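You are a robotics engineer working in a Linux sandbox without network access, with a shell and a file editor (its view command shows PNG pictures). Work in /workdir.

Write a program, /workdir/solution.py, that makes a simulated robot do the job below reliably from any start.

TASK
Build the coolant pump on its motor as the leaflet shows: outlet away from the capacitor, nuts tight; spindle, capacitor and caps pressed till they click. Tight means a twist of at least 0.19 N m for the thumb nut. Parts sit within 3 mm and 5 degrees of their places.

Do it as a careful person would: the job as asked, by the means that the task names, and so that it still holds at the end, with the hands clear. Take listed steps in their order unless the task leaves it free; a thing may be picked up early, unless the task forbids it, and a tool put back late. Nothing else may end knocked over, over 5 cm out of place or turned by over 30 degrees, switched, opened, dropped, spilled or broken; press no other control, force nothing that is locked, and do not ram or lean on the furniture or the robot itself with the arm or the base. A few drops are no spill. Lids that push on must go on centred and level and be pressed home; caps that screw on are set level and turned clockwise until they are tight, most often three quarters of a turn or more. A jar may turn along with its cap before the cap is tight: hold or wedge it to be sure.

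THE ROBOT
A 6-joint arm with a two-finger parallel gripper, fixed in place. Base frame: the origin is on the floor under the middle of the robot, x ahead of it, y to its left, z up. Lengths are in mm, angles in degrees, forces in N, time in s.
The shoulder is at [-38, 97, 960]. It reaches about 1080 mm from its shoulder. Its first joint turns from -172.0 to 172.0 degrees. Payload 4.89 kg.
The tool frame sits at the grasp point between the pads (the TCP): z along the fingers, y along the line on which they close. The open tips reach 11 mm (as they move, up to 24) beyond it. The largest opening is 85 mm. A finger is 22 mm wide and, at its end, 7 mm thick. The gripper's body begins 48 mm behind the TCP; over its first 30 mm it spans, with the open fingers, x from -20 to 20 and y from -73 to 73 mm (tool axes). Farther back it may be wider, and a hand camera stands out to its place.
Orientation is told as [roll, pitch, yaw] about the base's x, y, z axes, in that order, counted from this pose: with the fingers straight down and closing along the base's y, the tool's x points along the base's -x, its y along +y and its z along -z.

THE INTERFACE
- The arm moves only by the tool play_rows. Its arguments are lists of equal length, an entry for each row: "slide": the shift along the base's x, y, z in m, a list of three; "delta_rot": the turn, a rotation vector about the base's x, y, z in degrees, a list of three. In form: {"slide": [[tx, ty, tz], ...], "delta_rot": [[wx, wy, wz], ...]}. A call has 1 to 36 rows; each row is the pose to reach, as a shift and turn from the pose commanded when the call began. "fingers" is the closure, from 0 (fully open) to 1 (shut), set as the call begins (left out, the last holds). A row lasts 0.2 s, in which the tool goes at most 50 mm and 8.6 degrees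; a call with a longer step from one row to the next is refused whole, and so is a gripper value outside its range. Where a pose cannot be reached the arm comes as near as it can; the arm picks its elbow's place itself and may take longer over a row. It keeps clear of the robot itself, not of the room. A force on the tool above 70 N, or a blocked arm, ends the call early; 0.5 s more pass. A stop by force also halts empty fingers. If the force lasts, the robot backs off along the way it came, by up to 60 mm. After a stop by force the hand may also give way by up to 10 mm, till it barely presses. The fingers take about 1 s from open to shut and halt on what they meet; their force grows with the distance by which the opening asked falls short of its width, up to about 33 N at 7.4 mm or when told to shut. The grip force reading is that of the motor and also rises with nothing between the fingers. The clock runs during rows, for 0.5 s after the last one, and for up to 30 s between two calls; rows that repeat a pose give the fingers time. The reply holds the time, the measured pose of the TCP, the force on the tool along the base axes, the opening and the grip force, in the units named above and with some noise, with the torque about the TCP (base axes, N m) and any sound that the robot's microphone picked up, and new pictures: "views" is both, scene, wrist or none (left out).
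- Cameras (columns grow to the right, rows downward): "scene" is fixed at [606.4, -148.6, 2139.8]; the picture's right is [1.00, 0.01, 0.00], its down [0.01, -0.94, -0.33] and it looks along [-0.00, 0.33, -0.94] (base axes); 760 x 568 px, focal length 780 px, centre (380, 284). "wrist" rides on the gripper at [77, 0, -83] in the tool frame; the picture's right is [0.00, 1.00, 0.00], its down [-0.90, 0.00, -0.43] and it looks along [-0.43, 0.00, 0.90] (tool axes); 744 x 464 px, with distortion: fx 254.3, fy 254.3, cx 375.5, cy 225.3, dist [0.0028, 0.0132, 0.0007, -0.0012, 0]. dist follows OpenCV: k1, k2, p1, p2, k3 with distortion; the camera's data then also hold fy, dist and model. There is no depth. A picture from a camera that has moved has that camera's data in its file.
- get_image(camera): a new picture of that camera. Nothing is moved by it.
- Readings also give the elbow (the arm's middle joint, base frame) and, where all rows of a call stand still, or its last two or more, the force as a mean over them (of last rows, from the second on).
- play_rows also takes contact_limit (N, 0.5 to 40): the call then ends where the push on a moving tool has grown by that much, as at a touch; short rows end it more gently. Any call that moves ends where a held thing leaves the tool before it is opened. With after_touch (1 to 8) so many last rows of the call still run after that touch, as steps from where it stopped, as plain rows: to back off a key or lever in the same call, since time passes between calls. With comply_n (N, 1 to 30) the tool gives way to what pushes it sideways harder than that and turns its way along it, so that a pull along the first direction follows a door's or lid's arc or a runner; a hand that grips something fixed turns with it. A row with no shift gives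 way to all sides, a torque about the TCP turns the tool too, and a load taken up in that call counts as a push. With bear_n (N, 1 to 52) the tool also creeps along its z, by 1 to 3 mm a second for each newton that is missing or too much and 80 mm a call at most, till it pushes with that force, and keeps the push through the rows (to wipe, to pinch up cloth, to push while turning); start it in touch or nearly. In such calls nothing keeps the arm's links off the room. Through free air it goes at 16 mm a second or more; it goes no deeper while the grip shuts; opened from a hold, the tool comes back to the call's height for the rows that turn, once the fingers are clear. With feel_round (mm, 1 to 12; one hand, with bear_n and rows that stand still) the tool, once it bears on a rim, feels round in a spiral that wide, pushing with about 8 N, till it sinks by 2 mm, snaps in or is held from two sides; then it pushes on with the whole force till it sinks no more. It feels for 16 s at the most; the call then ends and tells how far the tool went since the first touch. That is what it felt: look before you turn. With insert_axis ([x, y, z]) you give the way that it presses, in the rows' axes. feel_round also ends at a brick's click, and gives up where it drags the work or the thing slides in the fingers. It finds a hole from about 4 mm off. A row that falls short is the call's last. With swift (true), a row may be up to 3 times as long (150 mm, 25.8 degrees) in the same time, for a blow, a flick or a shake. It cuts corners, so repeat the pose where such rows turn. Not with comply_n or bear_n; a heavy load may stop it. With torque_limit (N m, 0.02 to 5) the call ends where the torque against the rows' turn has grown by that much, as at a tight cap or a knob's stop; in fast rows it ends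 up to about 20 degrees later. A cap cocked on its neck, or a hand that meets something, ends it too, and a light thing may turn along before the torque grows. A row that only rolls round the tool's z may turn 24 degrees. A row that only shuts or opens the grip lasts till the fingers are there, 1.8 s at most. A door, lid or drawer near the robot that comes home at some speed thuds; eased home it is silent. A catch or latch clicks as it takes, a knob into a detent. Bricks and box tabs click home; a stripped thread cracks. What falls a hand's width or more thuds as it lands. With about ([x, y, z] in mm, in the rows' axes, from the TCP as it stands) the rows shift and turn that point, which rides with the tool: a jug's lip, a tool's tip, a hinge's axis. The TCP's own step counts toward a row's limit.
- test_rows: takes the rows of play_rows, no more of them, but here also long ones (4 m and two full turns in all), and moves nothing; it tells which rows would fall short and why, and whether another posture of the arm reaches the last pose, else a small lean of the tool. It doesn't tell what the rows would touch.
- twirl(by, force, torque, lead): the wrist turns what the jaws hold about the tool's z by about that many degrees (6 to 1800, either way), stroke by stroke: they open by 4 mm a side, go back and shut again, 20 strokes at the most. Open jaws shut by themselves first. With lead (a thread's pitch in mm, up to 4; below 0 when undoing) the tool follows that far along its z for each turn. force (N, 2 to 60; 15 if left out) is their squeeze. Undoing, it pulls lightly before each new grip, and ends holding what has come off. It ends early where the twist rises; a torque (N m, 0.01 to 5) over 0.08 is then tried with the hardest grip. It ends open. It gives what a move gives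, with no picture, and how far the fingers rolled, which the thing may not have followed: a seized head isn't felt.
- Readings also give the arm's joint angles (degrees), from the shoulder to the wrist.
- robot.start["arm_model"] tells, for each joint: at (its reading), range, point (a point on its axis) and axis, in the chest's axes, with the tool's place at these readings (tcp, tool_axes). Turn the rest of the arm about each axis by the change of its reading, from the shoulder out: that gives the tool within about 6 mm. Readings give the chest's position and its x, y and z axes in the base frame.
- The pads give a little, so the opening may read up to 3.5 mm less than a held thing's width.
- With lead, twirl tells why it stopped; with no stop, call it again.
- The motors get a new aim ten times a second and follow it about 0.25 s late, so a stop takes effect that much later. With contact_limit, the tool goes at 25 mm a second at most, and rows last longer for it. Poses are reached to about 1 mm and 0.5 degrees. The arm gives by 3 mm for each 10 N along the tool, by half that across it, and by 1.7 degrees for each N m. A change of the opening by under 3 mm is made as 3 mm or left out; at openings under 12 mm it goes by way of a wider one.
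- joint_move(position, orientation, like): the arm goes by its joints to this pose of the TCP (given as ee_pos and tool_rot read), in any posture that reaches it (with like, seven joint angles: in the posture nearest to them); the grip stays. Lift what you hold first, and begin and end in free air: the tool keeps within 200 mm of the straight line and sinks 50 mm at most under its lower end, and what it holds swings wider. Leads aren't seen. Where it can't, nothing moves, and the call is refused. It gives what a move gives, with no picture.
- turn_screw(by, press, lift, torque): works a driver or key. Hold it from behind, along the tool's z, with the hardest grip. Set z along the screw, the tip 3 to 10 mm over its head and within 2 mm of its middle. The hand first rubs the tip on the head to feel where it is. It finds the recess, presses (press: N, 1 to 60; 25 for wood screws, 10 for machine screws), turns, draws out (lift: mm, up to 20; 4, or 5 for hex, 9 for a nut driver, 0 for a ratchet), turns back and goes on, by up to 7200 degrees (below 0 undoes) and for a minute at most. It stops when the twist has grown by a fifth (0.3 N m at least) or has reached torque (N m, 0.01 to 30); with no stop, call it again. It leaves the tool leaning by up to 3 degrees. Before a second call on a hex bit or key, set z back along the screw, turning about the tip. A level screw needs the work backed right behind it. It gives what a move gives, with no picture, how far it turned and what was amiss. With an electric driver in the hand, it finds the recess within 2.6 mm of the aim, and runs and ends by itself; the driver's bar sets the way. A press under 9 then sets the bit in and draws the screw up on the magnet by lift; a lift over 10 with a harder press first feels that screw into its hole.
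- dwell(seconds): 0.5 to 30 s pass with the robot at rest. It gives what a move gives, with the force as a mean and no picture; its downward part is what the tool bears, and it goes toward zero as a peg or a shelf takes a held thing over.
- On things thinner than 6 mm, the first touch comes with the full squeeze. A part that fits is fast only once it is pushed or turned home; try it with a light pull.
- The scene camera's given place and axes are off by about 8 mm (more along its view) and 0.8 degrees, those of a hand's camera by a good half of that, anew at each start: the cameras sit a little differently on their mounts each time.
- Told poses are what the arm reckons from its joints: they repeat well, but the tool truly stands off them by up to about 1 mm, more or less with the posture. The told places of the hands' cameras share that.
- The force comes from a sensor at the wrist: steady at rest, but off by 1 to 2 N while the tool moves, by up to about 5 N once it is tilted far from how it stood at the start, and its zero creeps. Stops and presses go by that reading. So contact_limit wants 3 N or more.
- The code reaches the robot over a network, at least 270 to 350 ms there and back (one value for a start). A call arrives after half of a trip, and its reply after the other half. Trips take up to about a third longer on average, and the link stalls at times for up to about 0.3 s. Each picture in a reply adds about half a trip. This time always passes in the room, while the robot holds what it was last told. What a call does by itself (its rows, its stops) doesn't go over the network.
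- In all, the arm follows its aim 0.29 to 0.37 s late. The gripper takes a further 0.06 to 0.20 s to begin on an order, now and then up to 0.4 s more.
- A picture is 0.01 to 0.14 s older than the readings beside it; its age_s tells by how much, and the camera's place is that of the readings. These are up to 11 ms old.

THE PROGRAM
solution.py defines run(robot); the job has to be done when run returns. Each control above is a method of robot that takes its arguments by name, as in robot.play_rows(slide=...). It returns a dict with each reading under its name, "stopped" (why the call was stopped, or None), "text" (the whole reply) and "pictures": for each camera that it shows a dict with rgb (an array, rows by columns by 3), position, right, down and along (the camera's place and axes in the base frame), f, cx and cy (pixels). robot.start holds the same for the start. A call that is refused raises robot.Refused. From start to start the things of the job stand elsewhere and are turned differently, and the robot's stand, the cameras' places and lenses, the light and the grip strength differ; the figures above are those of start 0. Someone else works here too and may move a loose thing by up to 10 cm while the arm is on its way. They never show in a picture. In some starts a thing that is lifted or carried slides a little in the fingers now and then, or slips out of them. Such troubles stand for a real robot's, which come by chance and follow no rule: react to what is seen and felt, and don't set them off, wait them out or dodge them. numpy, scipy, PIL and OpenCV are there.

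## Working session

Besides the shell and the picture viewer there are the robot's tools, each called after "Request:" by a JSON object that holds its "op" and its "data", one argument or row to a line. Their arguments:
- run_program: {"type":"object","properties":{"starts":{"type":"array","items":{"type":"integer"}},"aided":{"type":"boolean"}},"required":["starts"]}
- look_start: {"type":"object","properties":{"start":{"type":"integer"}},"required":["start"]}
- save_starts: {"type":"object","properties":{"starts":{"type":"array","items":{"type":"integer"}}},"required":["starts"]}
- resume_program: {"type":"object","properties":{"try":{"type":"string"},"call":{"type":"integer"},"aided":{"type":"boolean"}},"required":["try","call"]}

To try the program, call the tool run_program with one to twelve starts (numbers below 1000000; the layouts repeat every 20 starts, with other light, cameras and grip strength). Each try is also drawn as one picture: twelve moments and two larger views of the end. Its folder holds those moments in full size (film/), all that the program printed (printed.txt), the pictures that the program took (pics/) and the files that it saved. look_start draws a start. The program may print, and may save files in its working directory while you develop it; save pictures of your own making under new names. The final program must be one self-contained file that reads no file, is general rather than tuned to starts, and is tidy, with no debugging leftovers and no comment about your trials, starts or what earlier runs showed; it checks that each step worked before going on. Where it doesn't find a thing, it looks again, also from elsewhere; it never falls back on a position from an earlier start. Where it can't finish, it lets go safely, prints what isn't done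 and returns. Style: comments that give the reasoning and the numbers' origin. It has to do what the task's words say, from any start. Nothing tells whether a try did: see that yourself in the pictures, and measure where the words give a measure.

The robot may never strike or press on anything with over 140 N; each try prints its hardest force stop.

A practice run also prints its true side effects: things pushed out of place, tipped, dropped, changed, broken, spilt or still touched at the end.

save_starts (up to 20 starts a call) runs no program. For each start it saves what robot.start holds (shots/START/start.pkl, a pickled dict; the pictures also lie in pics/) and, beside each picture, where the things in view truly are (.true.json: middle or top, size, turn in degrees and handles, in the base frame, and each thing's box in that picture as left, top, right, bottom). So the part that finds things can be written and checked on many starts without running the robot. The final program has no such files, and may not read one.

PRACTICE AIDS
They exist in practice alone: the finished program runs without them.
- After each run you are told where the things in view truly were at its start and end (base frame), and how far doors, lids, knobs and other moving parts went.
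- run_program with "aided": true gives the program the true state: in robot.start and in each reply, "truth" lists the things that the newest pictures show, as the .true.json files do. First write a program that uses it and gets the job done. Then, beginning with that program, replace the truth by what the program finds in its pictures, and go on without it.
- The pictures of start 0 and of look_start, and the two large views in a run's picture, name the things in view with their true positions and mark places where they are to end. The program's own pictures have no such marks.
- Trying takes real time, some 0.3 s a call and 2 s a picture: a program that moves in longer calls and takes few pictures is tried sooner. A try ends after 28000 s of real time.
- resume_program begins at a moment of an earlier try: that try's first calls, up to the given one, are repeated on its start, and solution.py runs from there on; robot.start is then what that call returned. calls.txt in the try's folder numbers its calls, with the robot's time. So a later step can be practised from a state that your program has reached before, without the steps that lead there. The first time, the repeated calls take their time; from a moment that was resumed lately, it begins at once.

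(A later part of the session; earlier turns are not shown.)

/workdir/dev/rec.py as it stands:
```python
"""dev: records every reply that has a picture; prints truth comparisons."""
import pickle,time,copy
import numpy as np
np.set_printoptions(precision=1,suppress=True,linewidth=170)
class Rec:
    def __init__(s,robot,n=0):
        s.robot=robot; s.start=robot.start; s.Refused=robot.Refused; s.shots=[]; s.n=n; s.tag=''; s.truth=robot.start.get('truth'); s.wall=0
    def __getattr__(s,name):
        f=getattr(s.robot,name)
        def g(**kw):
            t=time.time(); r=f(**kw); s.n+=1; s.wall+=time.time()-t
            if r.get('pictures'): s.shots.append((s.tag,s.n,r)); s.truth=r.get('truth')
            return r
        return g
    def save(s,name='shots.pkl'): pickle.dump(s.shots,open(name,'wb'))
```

Request:
{"op": "run_program", "data": {
  "starts": [0],
  "aided": true
}}

```text
start 0: the program ran to its end; ended at 192 s after 39 calls; force stops 0; side effects: none; picture: runs/020_start0/film.png
truly, at the start (base frame, mm): pump motor middle [582.0, 394.0, 816.0], turned -45.0 degrees; magnet can middle [450.0, 734.0, 760.0], turned -134.0 degrees; thrust washer middle [371.0, 475.0, 761.0], turned -38.0 degrees; magnet impeller middle [521.0, 524.0, 758.0], turned -145.0 degrees; thrust washer middle [323.0, 512.0, 761.0], turned -38.0 degrees; casing seal middle [371.0, 646.0, 762.0], turned -38.0 degrees; pump casing middle [927.0, 164.0, 787.0], turned 47.0 degrees; ceramic spindle middle [407.0, 522.0, 782.0], turned -38.0 degrees; thumb nut middle [804.0, 344.0, 752.0], turned -142.0 degrees; thumb nut middle [453.0, 264.0, 747.0], turned -2.0 degrees; thumb nut middle [694.0, 33.0, 747.0], turned -13.0 degrees; thumb nut middle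 [734.0, 430.0, 747.0], turned 30.0 degrees; port cap middle [818.0, 49.0, 754.0], turned -108.0 degrees; port cap middle [605.0, 236.0, 748.0], turned -39.0 degrees; motor capacitor middle [193.0, 552.0, 752.0], turned -81.0 degrees; parts board middle [369.0, 571.0, 761.0], turned -38.0 degrees
truly, at the end (base frame, mm): pump motor middle [582.0, 394.0, 816.0], turned -45.0 degrees; magnet can middle [450.0, 734.0, 760.0], turned -134.0 degrees; thrust washer middle [371.0, 475.0, 761.0], turned -38.0 degrees; magnet impeller middle [521.0, 524.0, 758.0], turned -145.0 degrees; thrust washer middle [323.0, 512.0, 761.0], turned -38.0 degrees; casing seal middle [371.0, 646.0, 762.0], turned -38.0 degrees; pump casing middle [927.0, 164.0, 787.0], turned 47.0 degrees; ceramic spindle middle [407.0, 522.0, 782.0], turned -38.0 degrees; thumb nut middle [804.0, 344.0, 752.0], turned -142.0 degrees; thumb nut middle [453.0, 264.0, 747.0], turned -2.0 degrees; thumb nut middle [694.0, 33.0, 747.0], turned -13.0 degrees; thumb nut middle [734.0, 430.0, 747.0], turned 30.0 degrees; port cap middle [818.0, 49.0, 754.0], turned -108.0 degrees; port cap middle [605.0, 236.0, 748.0], turned -39.0 degrees; motor capacitor middle [193.0, 552.0, 752.0], turned -81.0 degrees; parts board middle [369.0, 571.0, 761.0], turned -38.0 degrees
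survey 15 t 69.5 real 40 33 [593.8 382.3 740.2] -44.96659064375884
t 192.0 real 99 91 pics 33 calls 39
```

Request:
{"op": "run_program", "data": {
  "starts": [1,2,3,4,5,6,7,8,9,10],
  "aided": true
}}

```text
start 1: the program ran to its end; ended at 195 s after 41 calls; force stops 0; side effects: none; picture: runs/021_start1/film.png
truly, at the start (base frame, mm): pump motor middle [518.0, 434.0, 816.0], turned 54.0 degrees; magnet can middle [129.0, 619.0, 760.0], turned -46.0 degrees; thrust washer middle [258.0, 470.0, 761.0], turned -45.0 degrees; magnet impeller middle [225.0, 370.0, 758.0], turned -87.0 degrees; thrust washer middle [216.0, 513.0, 761.0], turned -45.0 degrees; casing seal middle [279.0, 640.0, 762.0], turned -45.0 degrees; pump casing middle [449.0, 218.0, 781.0], turned 171.0 degrees; ceramic spindle middle [301.0, 513.0, 782.0], turned -45.0 degrees; thumb nut middle [321.0, 378.0, 747.0], turned 81.0 degrees; thumb nut middle [597.0, 144.0, 757.0], turned 88.0 degrees; thumb nut middle [779.0, 348.0, 747.0], turned 36.0 degrees; thumb nut middle [262.0, 316.0, 747.0], turned -18.0 degrees; port cap middle [688.0, 381.0, 748.0], turned 76.0 degrees; port cap middle [375.0, 351.0, 748.0], turned 177.0 degrees; motor capacitor middle [408.0, 624.0, 752.0], turned -45.0 degrees; parts board middle [642.0, 183.0, 748.0], turned -49.0 degrees
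truly, at the end (base frame, mm): pump motor middle [518.0, 434.0, 816.0], turned 54.0 degrees; magnet can middle [129.0, 619.0, 760.0], turned -46.0 degrees; thrust washer middle [258.0, 470.0, 761.0], turned -45.0 degrees; magnet impeller middle [225.0, 370.0, 758.0], turned -87.0 degrees; thrust washer middle [216.0, 513.0, 761.0], turned -45.0 degrees; casing seal middle [279.0, 640.0, 762.0], turned -45.0 degrees; pump casing middle [449.0, 218.0, 781.0], turned 171.0 degrees; ceramic spindle middle [301.0, 513.0, 782.0], turned -45.0 degrees; thumb nut middle [321.0, 378.0, 747.0], turned 81.0 degrees; thumb nut middle [597.0, 144.0, 757.0], turned 88.0 degrees; thumb nut middle [779.0, 348.0, 747.0], turned 36.0 degrees; thumb nut middle [262.0, 316.0, 747.0], turned -18.0 degrees; port cap middle [688.0, 381.0, 748.0], turned 76.0 degrees; port cap middle [375.0, 351.0, 748.0], turned 177.0 degrees; motor capacitor middle [408.0, 624.0, 752.0], turned -45.0 degrees; parts board middle [269.0, 566.0, 761.0], turned -45.0 degrees
survey 18 t 79.1 real 61 46 [528.1 447.4 740. ] 53.612883520498926
t 194.9 real 120 103 pics 36 calls 41

start 2: the program ran to its end; ended at 130 s after 27 calls; force stops 0; side effects: none; picture: runs/021_start2/film.png
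truly, at the start (base frame, mm): pump motor middle [330.0, 437.0, 816.0], turned 168.0 degrees; magnet can middle [544.0, 518.0, 760.0], turned 140.0 degrees; thrust washer middle [221.0, 609.0, 761.0], turned -42.0 degrees; magnet impeller middle [432.0, 671.0, 758.0], turned -167.0 degrees; thrust washer middle [177.0, 649.0, 761.0], turned -42.0 degrees; casing seal middle [234.0, 779.0, 762.0], turned -42.0 degrees; pump casing middle [655.0, 335.0, 787.0], turned -61.0 degrees; ceramic spindle middle [261.0, 653.0, 782.0], turned -42.0 degrees; thumb nut middle [598.0, 266.0, 757.0], turned -115.0 degrees; thumb nut middle [535.0, 211.0, 757.0], turned 104.0 degrees; thumb nut middle [659.0, 192.0, 757.0], turned 21.0 degrees; thumb nut middle [452.0, 566.0, 747.0], turned -31.0 degrees; port cap middle [617.0, 154.0, 758.0], turned -141.0 degrees; port cap middle [382.0, 279.0, 748.0], turned -39.0 degrees; motor capacitor middle [100.0, 622.0, 752.0], turned -82.0 degrees; parts board middle [227.0, 705.0, 761.0], turned -42.0 degrees
truly, at the end (base frame, mm): pump motor middle [330.0, 437.0, 816.0], turned 168.0 degrees; thrust washer middle [221.0, 609.0, 761.0], turned -42.0 degrees; magnet impeller middle [432.0, 671.0, 758.0], turned -167.0 degrees; thrust washer middle [177.0, 649.0, 761.0], turned -42.0 degrees; casing seal middle [234.0, 779.0, 762.0], turned -42.0 degrees; pump casing middle [655.0, 335.0, 787.0], turned -61.0 degrees; ceramic spindle middle [261.0, 653.0, 782.0], turned -42.0 degrees; thumb nut middle [598.0, 266.0, 757.0], turned -115.0 degrees; thumb nut middle [535.0, 211.0, 757.0], turned 104.0 degrees; thumb nut middle [659.0, 192.0, 757.0], turned 21.0 degrees; port cap middle [617.0, 154.0, 758.0], turned -141.0 degrees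; port cap middle [382.0, 279.0, 748.0], turned -39.0 degrees; motor capacitor middle [100.0, 622.0, 752.0], turned -82.0 degrees; parts board middle [227.0, 705.0, 761.0], turned -42.0 degrees
survey 16 t 70.8 real 54 41 [313.2 440.5 740.4] 167.6651766134702
t 129.5 real 86 72 pics 25 calls 27

start 3: the program ran to its end; ended at 202 s after 40 calls; force stops 0; side effects: none; picture: runs/021_start3/film.png
truly, at the start (base frame, mm): pump motor middle [485.0, 357.0, 816.0], turned 50.0 degrees; magnet can middle [216.0, 535.0, 760.0], turned 147.0 degrees; thrust washer middle [324.0, 593.0, 761.0], turned -35.0 degrees; magnet impeller middle [616.0, 566.0, 758.0], turned 103.0 degrees; thrust washer middle [275.0, 627.0, 761.0], turned -35.0 degrees; casing seal middle [317.0, 763.0, 762.0], turned -35.0 degrees; pump casing middle [762.0, 368.0, 787.0], turned -139.0 degrees; ceramic spindle middle [359.0, 641.0, 782.0], turned -35.0 degrees; thumb nut middle [860.0, 345.0, 752.0], turned -137.0 degrees; thumb nut middle [400.0, 457.0, 747.0], turned 166.0 degrees; thumb nut middle [618.0, 173.0, 747.0], turned -3.0 degrees; thumb nut middle [850.0, 225.0, 751.0], turned -125.0 degrees; port cap middle [565.0, 202.0, 748.0], turned -136.0 degrees; port cap middle [614.0, 480.0, 748.0], turned 150.0 degrees; motor capacitor middle [188.0, 662.0, 762.0], turned -172.0 degrees; parts board middle [740.0, 284.0, 748.0], turned -47.0 degrees
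truly, at the end (base frame, mm): pump motor middle [485.0, 357.0, 816.0], turned 50.0 degrees; magnet can middle [216.0, 535.0, 760.0], turned 147.0 degrees; thrust washer middle [275.0, 627.0, 761.0], turned -35.0 degrees; casing seal middle [317.0, 763.0, 762.0], turned -35.0 degrees; pump casing middle [762.0, 368.0, 787.0], turned -139.0 degrees; ceramic spindle middle [359.0, 641.0, 782.0], turned -35.0 degrees; thumb nut middle [860.0, 345.0, 752.0], turned -137.0 degrees; thumb nut middle [400.0, 457.0, 747.0], turned 166.0 degrees; thumb nut middle [618.0, 173.0, 747.0], turned -3.0 degrees; port cap middle [565.0, 202.0, 748.0], turned -136.0 degrees; motor capacitor middle [188.0, 662.0, 762.0], turned -172.0 degrees; parts board middle [318.0, 688.0, 761.0], turned -35.0 degrees
survey 16 t 76.7 real 61 43 [496.  370.9 740.2] 50.291647240384336
t 201.2 real 124 104 pics 34 calls 40

start 4: the program ran to its end; ended at 183 s after 38 calls; force stops 0; side effects: none; picture: runs/021_start4/film.png
truly, at the start (base frame, mm): pump motor middle [443.0, 442.0, 816.0], turned 60.0 degrees; magnet can middle [206.0, 433.0, 760.0], turned -154.0 degrees; thrust washer middle [249.0, 488.0, 761.0], turned -49.0 degrees; magnet impeller middle [282.0, 816.0, 758.0], turned -38.0 degrees; thrust washer middle [210.0, 533.0, 761.0], turned -49.0 degrees; casing seal middle [282.0, 656.0, 762.0], turned -49.0 degrees; pump casing middle [758.0, 258.0, 784.0], turned 98.0 degrees; ceramic spindle middle [294.0, 527.0, 782.0], turned -49.0 degrees; thumb nut middle [369.0, 316.0, 747.0], turned -12.0 degrees; thumb nut middle [361.0, 246.0, 747.0], turned 151.0 degrees; thumb nut middle [530.0, 58.0, 747.0], turned 7.0 degrees; thumb nut middle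 [411.0, 168.0, 747.0], turned 40.0 degrees; port cap middle [557.0, 344.0, 748.0], turned -94.0 degrees; port cap middle [424.0, 228.0, 748.0], turned -143.0 degrees; motor capacitor middle [368.0, 702.0, 752.0], turned 83.0 degrees; parts board middle [267.0, 582.0, 761.0], turned -49.0 degrees
truly, at the end (base frame, mm): pump motor middle [443.0, 442.0, 816.0], turned 60.0 degrees; magnet can middle [206.0, 433.0, 760.0], turned -154.0 degrees; thrust washer middle [249.0, 488.0, 761.0], turned -49.0 degrees; magnet impeller middle [282.0, 816.0, 758.0], turned -38.0 degrees; thrust washer middle [210.0, 533.0, 761.0], turned -49.0 degrees; casing seal middle [282.0, 656.0, 762.0], turned -49.0 degrees; pump casing middle [758.0, 258.0, 784.0], turned 98.0 degrees; ceramic spindle middle [294.0, 527.0, 782.0], turned -49.0 degrees; thumb nut middle [369.0, 316.0, 747.0], turned -12.0 degrees; thumb nut middle [361.0, 246.0, 747.0], turned 151.0 degrees; thumb nut middle [530.0, 58.0, 747.0], turned 7.0 degrees; thumb nut middle [411.0, 168.0, 747.0], turned 40.0 degrees; port cap middle [557.0, 344.0, 748.0], turned -94.0 degrees; port cap middle [424.0, 228.0, 748.0], turned -143.0 degrees; motor capacitor middle [368.0, 702.0, 752.0], turned 83.0 degrees; parts board middle [267.0, 582.0, 761.0], turned -49.0 degrees
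survey 17 t 76.7 real 61 45 [451.4 456.7 740. ] 59.67039098838189
t 182.5 real 118 98 pics 32 calls 38

start 5: the program ran to its end; ended at 221 s after 47 calls; force stops 0; side effects: none; picture: runs/021_start5/film.png
truly, at the start (base frame, mm): pump motor middle [433.0, 307.0, 816.0], turned 46.0 degrees; magnet can middle [113.0, 450.0, 763.0], turned -180.0 degrees; thrust washer middle [273.0, 383.0, 761.0], turned -50.0 degrees; magnet impeller middle [351.0, 661.0, 758.0], turned -62.0 degrees; thrust washer middle [235.0, 429.0, 761.0], turned -50.0 degrees; casing seal middle [310.0, 550.0, 762.0], turned -50.0 degrees; pump casing middle [725.0, 231.0, 787.0], turned -165.0 degrees; ceramic spindle middle [319.0, 422.0, 782.0], turned -50.0 degrees; thumb nut middle [654.0, -53.0, 747.0], turned 141.0 degrees; thumb nut middle [553.0, 497.0, 747.0], turned -77.0 degrees; thumb nut middle [777.0, 128.0, 757.0], turned 32.0 degrees; thumb nut middle [593.0, 378.0, 747.0], turned 100.0 degrees; port cap middle [705.0, 14.0, 754.0], turned -11.0 degrees; port cap middle [488.0, 185.0, 748.0], turned 114.0 degrees; motor capacitor middle [482.0, 523.0, 752.0], turned 150.0 degrees; parts board middle [679.0, 160.0, 748.0], turned -44.0 degrees
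truly, at the end (base frame, mm): pump motor middle [433.0, 307.0, 816.0], turned 46.0 degrees; magnet can middle [113.0, 450.0, 763.0], turned -180.0 degrees; thrust washer middle [273.0, 383.0, 761.0], turned -50.0 degrees; magnet impeller middle [351.0, 661.0, 758.0], turned -62.0 degrees; thrust washer middle [235.0, 429.0, 761.0], turned -50.0 degrees; casing seal middle [310.0, 550.0, 762.0], turned -50.0 degrees; pump casing middle [725.0, 231.0, 787.0], turned -165.0 degrees; ceramic spindle middle [319.0, 422.0, 782.0], turned -50.0 degrees; thumb nut middle [777.0, 128.0, 757.0], turned 32.0 degrees; thumb nut middle [593.0, 378.0, 747.0], turned 100.0 degrees; motor capacitor middle [482.0, 523.0, 752.0], turned 150.0 degrees; parts board middle [292.0, 477.0, 761.0], turned -50.0 degrees
survey 17 t 72.1 real 55 43 [445.1 319.2 739.8] 45.8706408641692
t 220.9 real 131 116 pics 41 calls 47

start 6: the program ran to its end; ended at 138 s after 28 calls; force stops 0; side effects: none; picture: runs/021_start6/film.png
truly, at the start (base frame, mm): pump motor middle [621.0, 488.0, 816.0], turned 50.0 degrees; magnet can middle [235.0, 544.0, 760.0], turned -36.0 degrees; thrust washer middle [391.0, 519.0, 761.0], turned -33.0 degrees; magnet impeller middle [520.0, 393.0, 758.0], turned 36.0 degrees; thrust washer middle [340.0, 551.0, 761.0], turned -33.0 degrees; casing seal middle [375.0, 689.0, 762.0], turned -33.0 degrees; pump casing middle [829.0, 307.0, 787.0], turned -67.0 degrees; ceramic spindle middle [423.0, 569.0, 782.0], turned -33.0 degrees; thumb nut middle [581.0, 219.0, 747.0], turned 127.0 degrees; thumb nut middle [791.0, 69.0, 747.0], turned 126.0 degrees; thumb nut middle [764.0, 455.0, 747.0], turned -92.0 degrees; thumb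 nut middle [753.0, 132.0, 757.0], turned 102.0 degrees; port cap middle [698.0, 388.0, 748.0], turned 14.0 degrees; port cap middle [636.0, 229.0, 754.0], turned -149.0 degrees; motor capacitor middle [497.0, 624.0, 762.0], turned -48.0 degrees
truly, at the end (base frame, mm): pump motor middle [621.0, 488.0, 816.0], turned 50.0 degrees; magnet can middle [235.0, 544.0, 760.0], turned -36.0 degrees; magnet impeller middle [520.0, 393.0, 758.0], turned 36.0 degrees; thrust washer middle [340.0, 551.0, 761.0], turned -33.0 degrees; casing seal middle [375.0, 689.0, 762.0], turned -33.0 degrees; pump casing middle [829.0, 307.0, 787.0], turned -67.0 degrees; ceramic spindle middle [423.0, 569.0, 782.0], turned -33.0 degrees; thumb nut middle [581.0, 219.0, 747.0], turned 127.0 degrees; thumb nut middle [791.0, 69.0, 747.0], turned 126.0 degrees; thumb nut middle [764.0, 455.0, 747.0], turned -92.0 degrees; thumb nut middle [753.0, 132.0, 757.0], turned 102.0 degrees; port cap middle [698.0, 388.0, 748.0], turned 14.0 degrees; port cap middle [636.0, 229.0, 754.0], turned -149.0 degrees; motor capacitor middle [497.0, 624.0, 762.0], turned -48.0 degrees; parts board middle [381.0, 614.0, 761.0], turned -33.0 degrees; leaflet middle [779.0, 689.0, 873.0], turned -37.0 degrees
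survey 16 t 72.5 real 56 42 [632.6 500.8 740.7] 50.40231670419091
t 138.0 real 90 75 pics 25 calls 28

start 7: the program ran to its end; ended at 166 s after 32 calls; force stops 0; side effects: none; picture: runs/021_start7/film.png
truly, at the start (base frame, mm): pump motor middle [524.0, 559.0, 816.0], turned -46.0 degrees; magnet can middle [222.0, 686.0, 770.0], turned 123.0 degrees; thrust washer middle [327.0, 609.0, 761.0], turned -49.0 degrees; magnet impeller middle [647.0, 617.0, 758.0], turned -18.0 degrees; thrust washer middle [287.0, 654.0, 761.0], turned -49.0 degrees; casing seal middle [360.0, 777.0, 762.0], turned -49.0 degrees; pump casing middle [722.0, 464.0, 787.0], turned -127.0 degrees; ceramic spindle middle [372.0, 648.0, 782.0], turned -49.0 degrees; thumb nut middle [869.0, 264.0, 747.0], turned 108.0 degrees; thumb nut middle [385.0, 529.0, 747.0], turned 136.0 degrees; thumb nut middle [690.0, 316.0, 757.0], turned 82.0 degrees; thumb nut middle [364.0, 442.0, 747.0], turned -42.0 degrees; port cap middle [440.0, 382.0, 748.0], turned -86.0 degrees; port cap middle [520.0, 361.0, 748.0], turned 48.0 degrees; motor capacitor middle [193.0, 763.0, 752.0], turned -166.0 degrees
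truly, at the end (base frame, mm): pump motor middle [524.0, 559.0, 816.0], turned -46.0 degrees; magnet can middle [222.0, 686.0, 770.0], turned 123.0 degrees; thrust washer middle [327.0, 609.0, 761.0], turned -49.0 degrees; magnet impeller middle [647.0, 617.0, 758.0], turned -18.0 degrees; thrust washer middle [287.0, 654.0, 761.0], turned -49.0 degrees; casing seal middle [360.0, 777.0, 762.0], turned -49.0 degrees; pump casing middle [722.0, 464.0, 787.0], turned -127.0 degrees; ceramic spindle middle [372.0, 648.0, 782.0], turned -49.0 degrees; thumb nut middle [869.0, 264.0, 747.0], turned 108.0 degrees; thumb nut middle [385.0, 529.0, 747.0], turned 136.0 degrees; thumb nut middle [690.0, 316.0, 757.0], turned 82.0 degrees; thumb nut middle [364.0, 442.0, 747.0], turned -42.0 degrees; port cap middle [440.0, 382.0, 748.0], turned -86.0 degrees; port cap middle [520.0, 361.0, 748.0], turned 48.0 degrees; motor capacitor middle [193.0, 763.0, 752.0], turned -166.0 degrees; parts board middle [344.0, 703.0, 761.0], turned -49.0 degrees
survey 16 t 79.5 real 62 44 [536.2 546.  739.5] -45.69053427046893
t 166.1 real 107 89 pics 28 calls 32

start 8: the program ran to its end; ended at 247 s after 51 calls; force stops 0; side effects: none; picture: runs/021_start8/film.png
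truly, at the start (base frame, mm): pump motor middle [560.0, 452.0, 816.0], turned 47.0 degrees; magnet can middle [311.0, 376.0, 760.0], turned -78.0 degrees; thrust washer middle [354.0, 487.0, 761.0], turned -42.0 degrees; magnet impeller middle [215.0, 545.0, 758.0], turned -93.0 degrees; thrust washer middle [310.0, 528.0, 761.0], turned -42.0 degrees; casing seal middle [368.0, 658.0, 762.0], turned -42.0 degrees; pump casing middle [807.0, 55.0, 783.0], turned -125.0 degrees; ceramic spindle middle [395.0, 532.0, 782.0], turned -42.0 degrees; thumb nut middle [654.0, 362.0, 747.0], turned 34.0 degrees; thumb nut middle [527.0, 279.0, 747.0], turned -30.0 degrees; thumb nut middle [806.0, 396.0, 747.0], turned 161.0 degrees; thumb nut middle [765.0, 180.0, 757.0], turned 85.0 degrees; port cap middle [700.0, -4.0, 754.0], turned 36.0 degrees; port cap middle [389.0, 275.0, 748.0], turned 110.0 degrees; motor capacitor middle [531.0, 591.0, 752.0], turned -57.0 degrees
truly, at the end (base frame, mm): pump motor middle [560.0, 452.0, 816.0], turned 47.0 degrees; magnet can middle [311.0, 376.0, 760.0], turned -78.0 degrees; thrust washer middle [354.0, 487.0, 761.0], turned -42.0 degrees; magnet impeller middle [215.0, 545.0, 758.0], turned -93.0 degrees; thrust washer middle [310.0, 528.0, 761.0], turned -42.0 degrees; casing seal middle [368.0, 658.0, 762.0], turned -42.0 degrees; pump casing middle [807.0, 55.0, 783.0], turned -125.0 degrees; ceramic spindle middle [395.0, 532.0, 782.0], turned -42.0 degrees; thumb nut middle [654.0, 362.0, 747.0], turned 34.0 degrees; thumb nut middle [527.0, 279.0, 747.0], turned -30.0 degrees; thumb nut middle [806.0, 396.0, 747.0], turned 161.0 degrees; thumb nut middle [765.0, 180.0, 757.0], turned 85.0 degrees; port cap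 middle [700.0, -4.0, 754.0], turned 36.0 degrees; port cap middle [389.0, 275.0, 748.0], turned 110.0 degrees; motor capacitor middle [531.0, 591.0, 752.0], turned -57.0 degrees; parts board middle [361.0, 583.0, 761.0], turned -42.0 degrees
survey 17 t 77.5 real 61 45 [572.4 464.5 739.6] 46.69164886717474
t 247.1 real 146 127 pics 41 calls 51

start 9: the program ran to its end; ended at 215 s after 44 calls; force stops 0; side effects: none; picture: runs/021_start9/film.png
truly, at the start (base frame, mm): pump motor middle [532.0, 573.0, 816.0], turned 44.0 degrees; magnet can middle [479.0, 706.0, 763.0], turned -52.0 degrees; thrust washer middle [303.0, 563.0, 761.0], turned -40.0 degrees; magnet impeller middle [212.0, 698.0, 768.0], turned -121.0 degrees; thrust washer middle [257.0, 602.0, 761.0], turned -40.0 degrees; casing seal middle [311.0, 734.0, 762.0], turned -40.0 degrees; pump casing middle [734.0, 396.0, 787.0], turned -53.0 degrees; ceramic spindle middle [342.0, 608.0, 782.0], turned -40.0 degrees; thumb nut middle [495.0, 381.0, 747.0], turned -17.0 degrees; thumb nut middle [847.0, 309.0, 757.0], turned 78.0 degrees; thumb nut middle [707.0, 284.0, 757.0], turned -174.0 degrees; thumb nut middle [398.0, 510.0, 747.0], turned 172.0 degrees; port cap middle [722.0, 157.0, 753.0], turned 165.0 degrees; port cap middle [517.0, 318.0, 748.0], turned 84.0 degrees; motor capacitor middle [272.0, 829.0, 752.0], turned 31.0 degrees
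truly, at the end (base frame, mm): pump motor middle [532.0, 573.0, 816.0], turned 44.0 degrees; magnet can middle [479.0, 706.0, 763.0], turned -52.0 degrees; thrust washer middle [303.0, 563.0, 761.0], turned -40.0 degrees; magnet impeller middle [212.0, 698.0, 768.0], turned -121.0 degrees; thrust washer middle [257.0, 602.0, 761.0], turned -40.0 degrees; casing seal middle [311.0, 734.0, 762.0], turned -40.0 degrees; pump casing middle [734.0, 396.0, 787.0], turned -53.0 degrees; ceramic spindle middle [342.0, 608.0, 782.0], turned -40.0 degrees; thumb nut middle [495.0, 381.0, 747.0], turned -17.0 degrees; thumb nut middle [847.0, 309.0, 757.0], turned 78.0 degrees; thumb nut middle [707.0, 284.0, 757.0], turned -174.0 degrees; thumb nut middle [398.0, 510.0, 747.0], turned 172.0 degrees; port cap middle [722.0, 157.0, 753.0], turned 165.0 degrees; port cap middle [517.0, 318.0, 748.0], turned 84.0 degrees; motor capacitor middle [272.0, 829.0, 752.0], turned 31.0 degrees; parts board middle [306.0, 659.0, 761.0], turned -40.0 degrees
survey 16 t 76.0 real 62 44 [544.4 585.4 739.8] 43.63182699611567
t 214.3 real 133 113 pics 37 calls 44

start 10: the program ran to its end; ended at 209 s after 40 calls; force stops 0; side effects: none; picture: runs/021_start10/film.png
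truly, at the start (base frame, mm): pump motor middle [511.0, 465.0, 816.0], turned -45.0 degrees; magnet can middle [476.0, 680.0, 760.0], turned 22.0 degrees; thrust washer middle [315.0, 545.0, 761.0], turned -38.0 degrees; magnet impeller middle [455.0, 345.0, 758.0], turned -150.0 degrees; thrust washer middle [268.0, 581.0, 761.0], turned -38.0 degrees; casing seal middle [315.0, 716.0, 762.0], turned -38.0 degrees; pump casing middle [701.0, 397.0, 787.0], turned -162.0 degrees; ceramic spindle middle [352.0, 592.0, 782.0], turned -38.0 degrees; thumb nut middle [853.0, 179.0, 747.0], turned -6.0 degrees; thumb nut middle [606.0, 231.0, 757.0], turned -71.0 degrees; thumb nut middle [345.0, 390.0, 747.0], turned -54.0 degrees; thumb nut middle [413.0, 387.0, 747.0], turned 91.0 degrees; port cap middle [619.0, 291.0, 758.0], turned 78.0 degrees; port cap middle [584.0, 159.0, 748.0], turned -58.0 degrees; motor capacitor middle [330.0, 853.0, 753.0], turned -92.0 degrees; parts board middle [314.0, 641.0, 761.0], turned -38.0 degrees
truly, at the end (base frame, mm): pump motor middle [511.0, 465.0, 816.0], turned -45.0 degrees; magnet can middle [476.0, 680.0, 760.0], turned 22.0 degrees; thrust washer middle [315.0, 545.0, 761.0], turned -38.0 degrees; magnet impeller middle [455.0, 345.0, 758.0], turned -150.0 degrees; thrust washer middle [268.0, 581.0, 761.0], turned -38.0 degrees; casing seal middle [315.0, 716.0, 762.0], turned -38.0 degrees; pump casing middle [701.0, 397.0, 787.0], turned -162.0 degrees; ceramic spindle middle [352.0, 592.0, 782.0], turned -38.0 degrees; thumb nut middle [853.0, 179.0, 747.0], turned -6.0 degrees; thumb nut middle [606.0, 231.0, 757.0], turned -71.0 degrees; thumb nut middle [345.0, 390.0, 747.0], turned -54.0 degrees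; thumb nut middle [413.0, 387.0, 747.0], turned 91.0 degrees; port cap middle [619.0, 291.0, 758.0], turned 78.0 degrees; port cap middle [584.0, 159.0, 748.0], turned -58.0 degrees; motor capacitor middle [330.0, 853.0, 753.0], turned -92.0 degrees; parts board middle [314.0, 641.0, 761.0], turned -38.0 degrees
survey 16 t 78.7 real 58 44 [523.  452.6 740.5] -45.01325927958554
t 208.1 real 122 106 pics 34 calls 40
```

```bash
cd /workdir
grep -h -A8 '"leaflet"' shots/*/pics/000_*.true.json | tr -d ' \n' | cut -c1-600
```

```text
{"time_s":0.0,"things":[{"name":"pumpmotor","centre":[518.0,434.0,816.0],"size":[185.0,150.0,153.0],"yaw":54.0,"tilt":0,"foot_top_z":[740.0,893.0],"box":[409,215,564,380]},{"name":"magnetcan","centre":[129.0,619.0,760.0],"size":[58.0,58.0,40.0],"yaw":-46.0,"tilt":0,"foot_top_z":[740.0,780.0],"box":[251,198,285,230]},{"name":"thrustwasher","centre":[258.0,470.0,761.0],"size":[18.0,18.0,3.0],"yaw":-45.0,"tilt":0,"foot_top_z":[760.0,763.0],"box":[314,273,326,282]},{"name":"magnetimpeller","centre":[225.0,370.0,758.0],"size":[42.0,42.0,36.0],"yaw":-87.0,"tilt":0,"foot_top_z":[740.0,776.0],"box":[2
```

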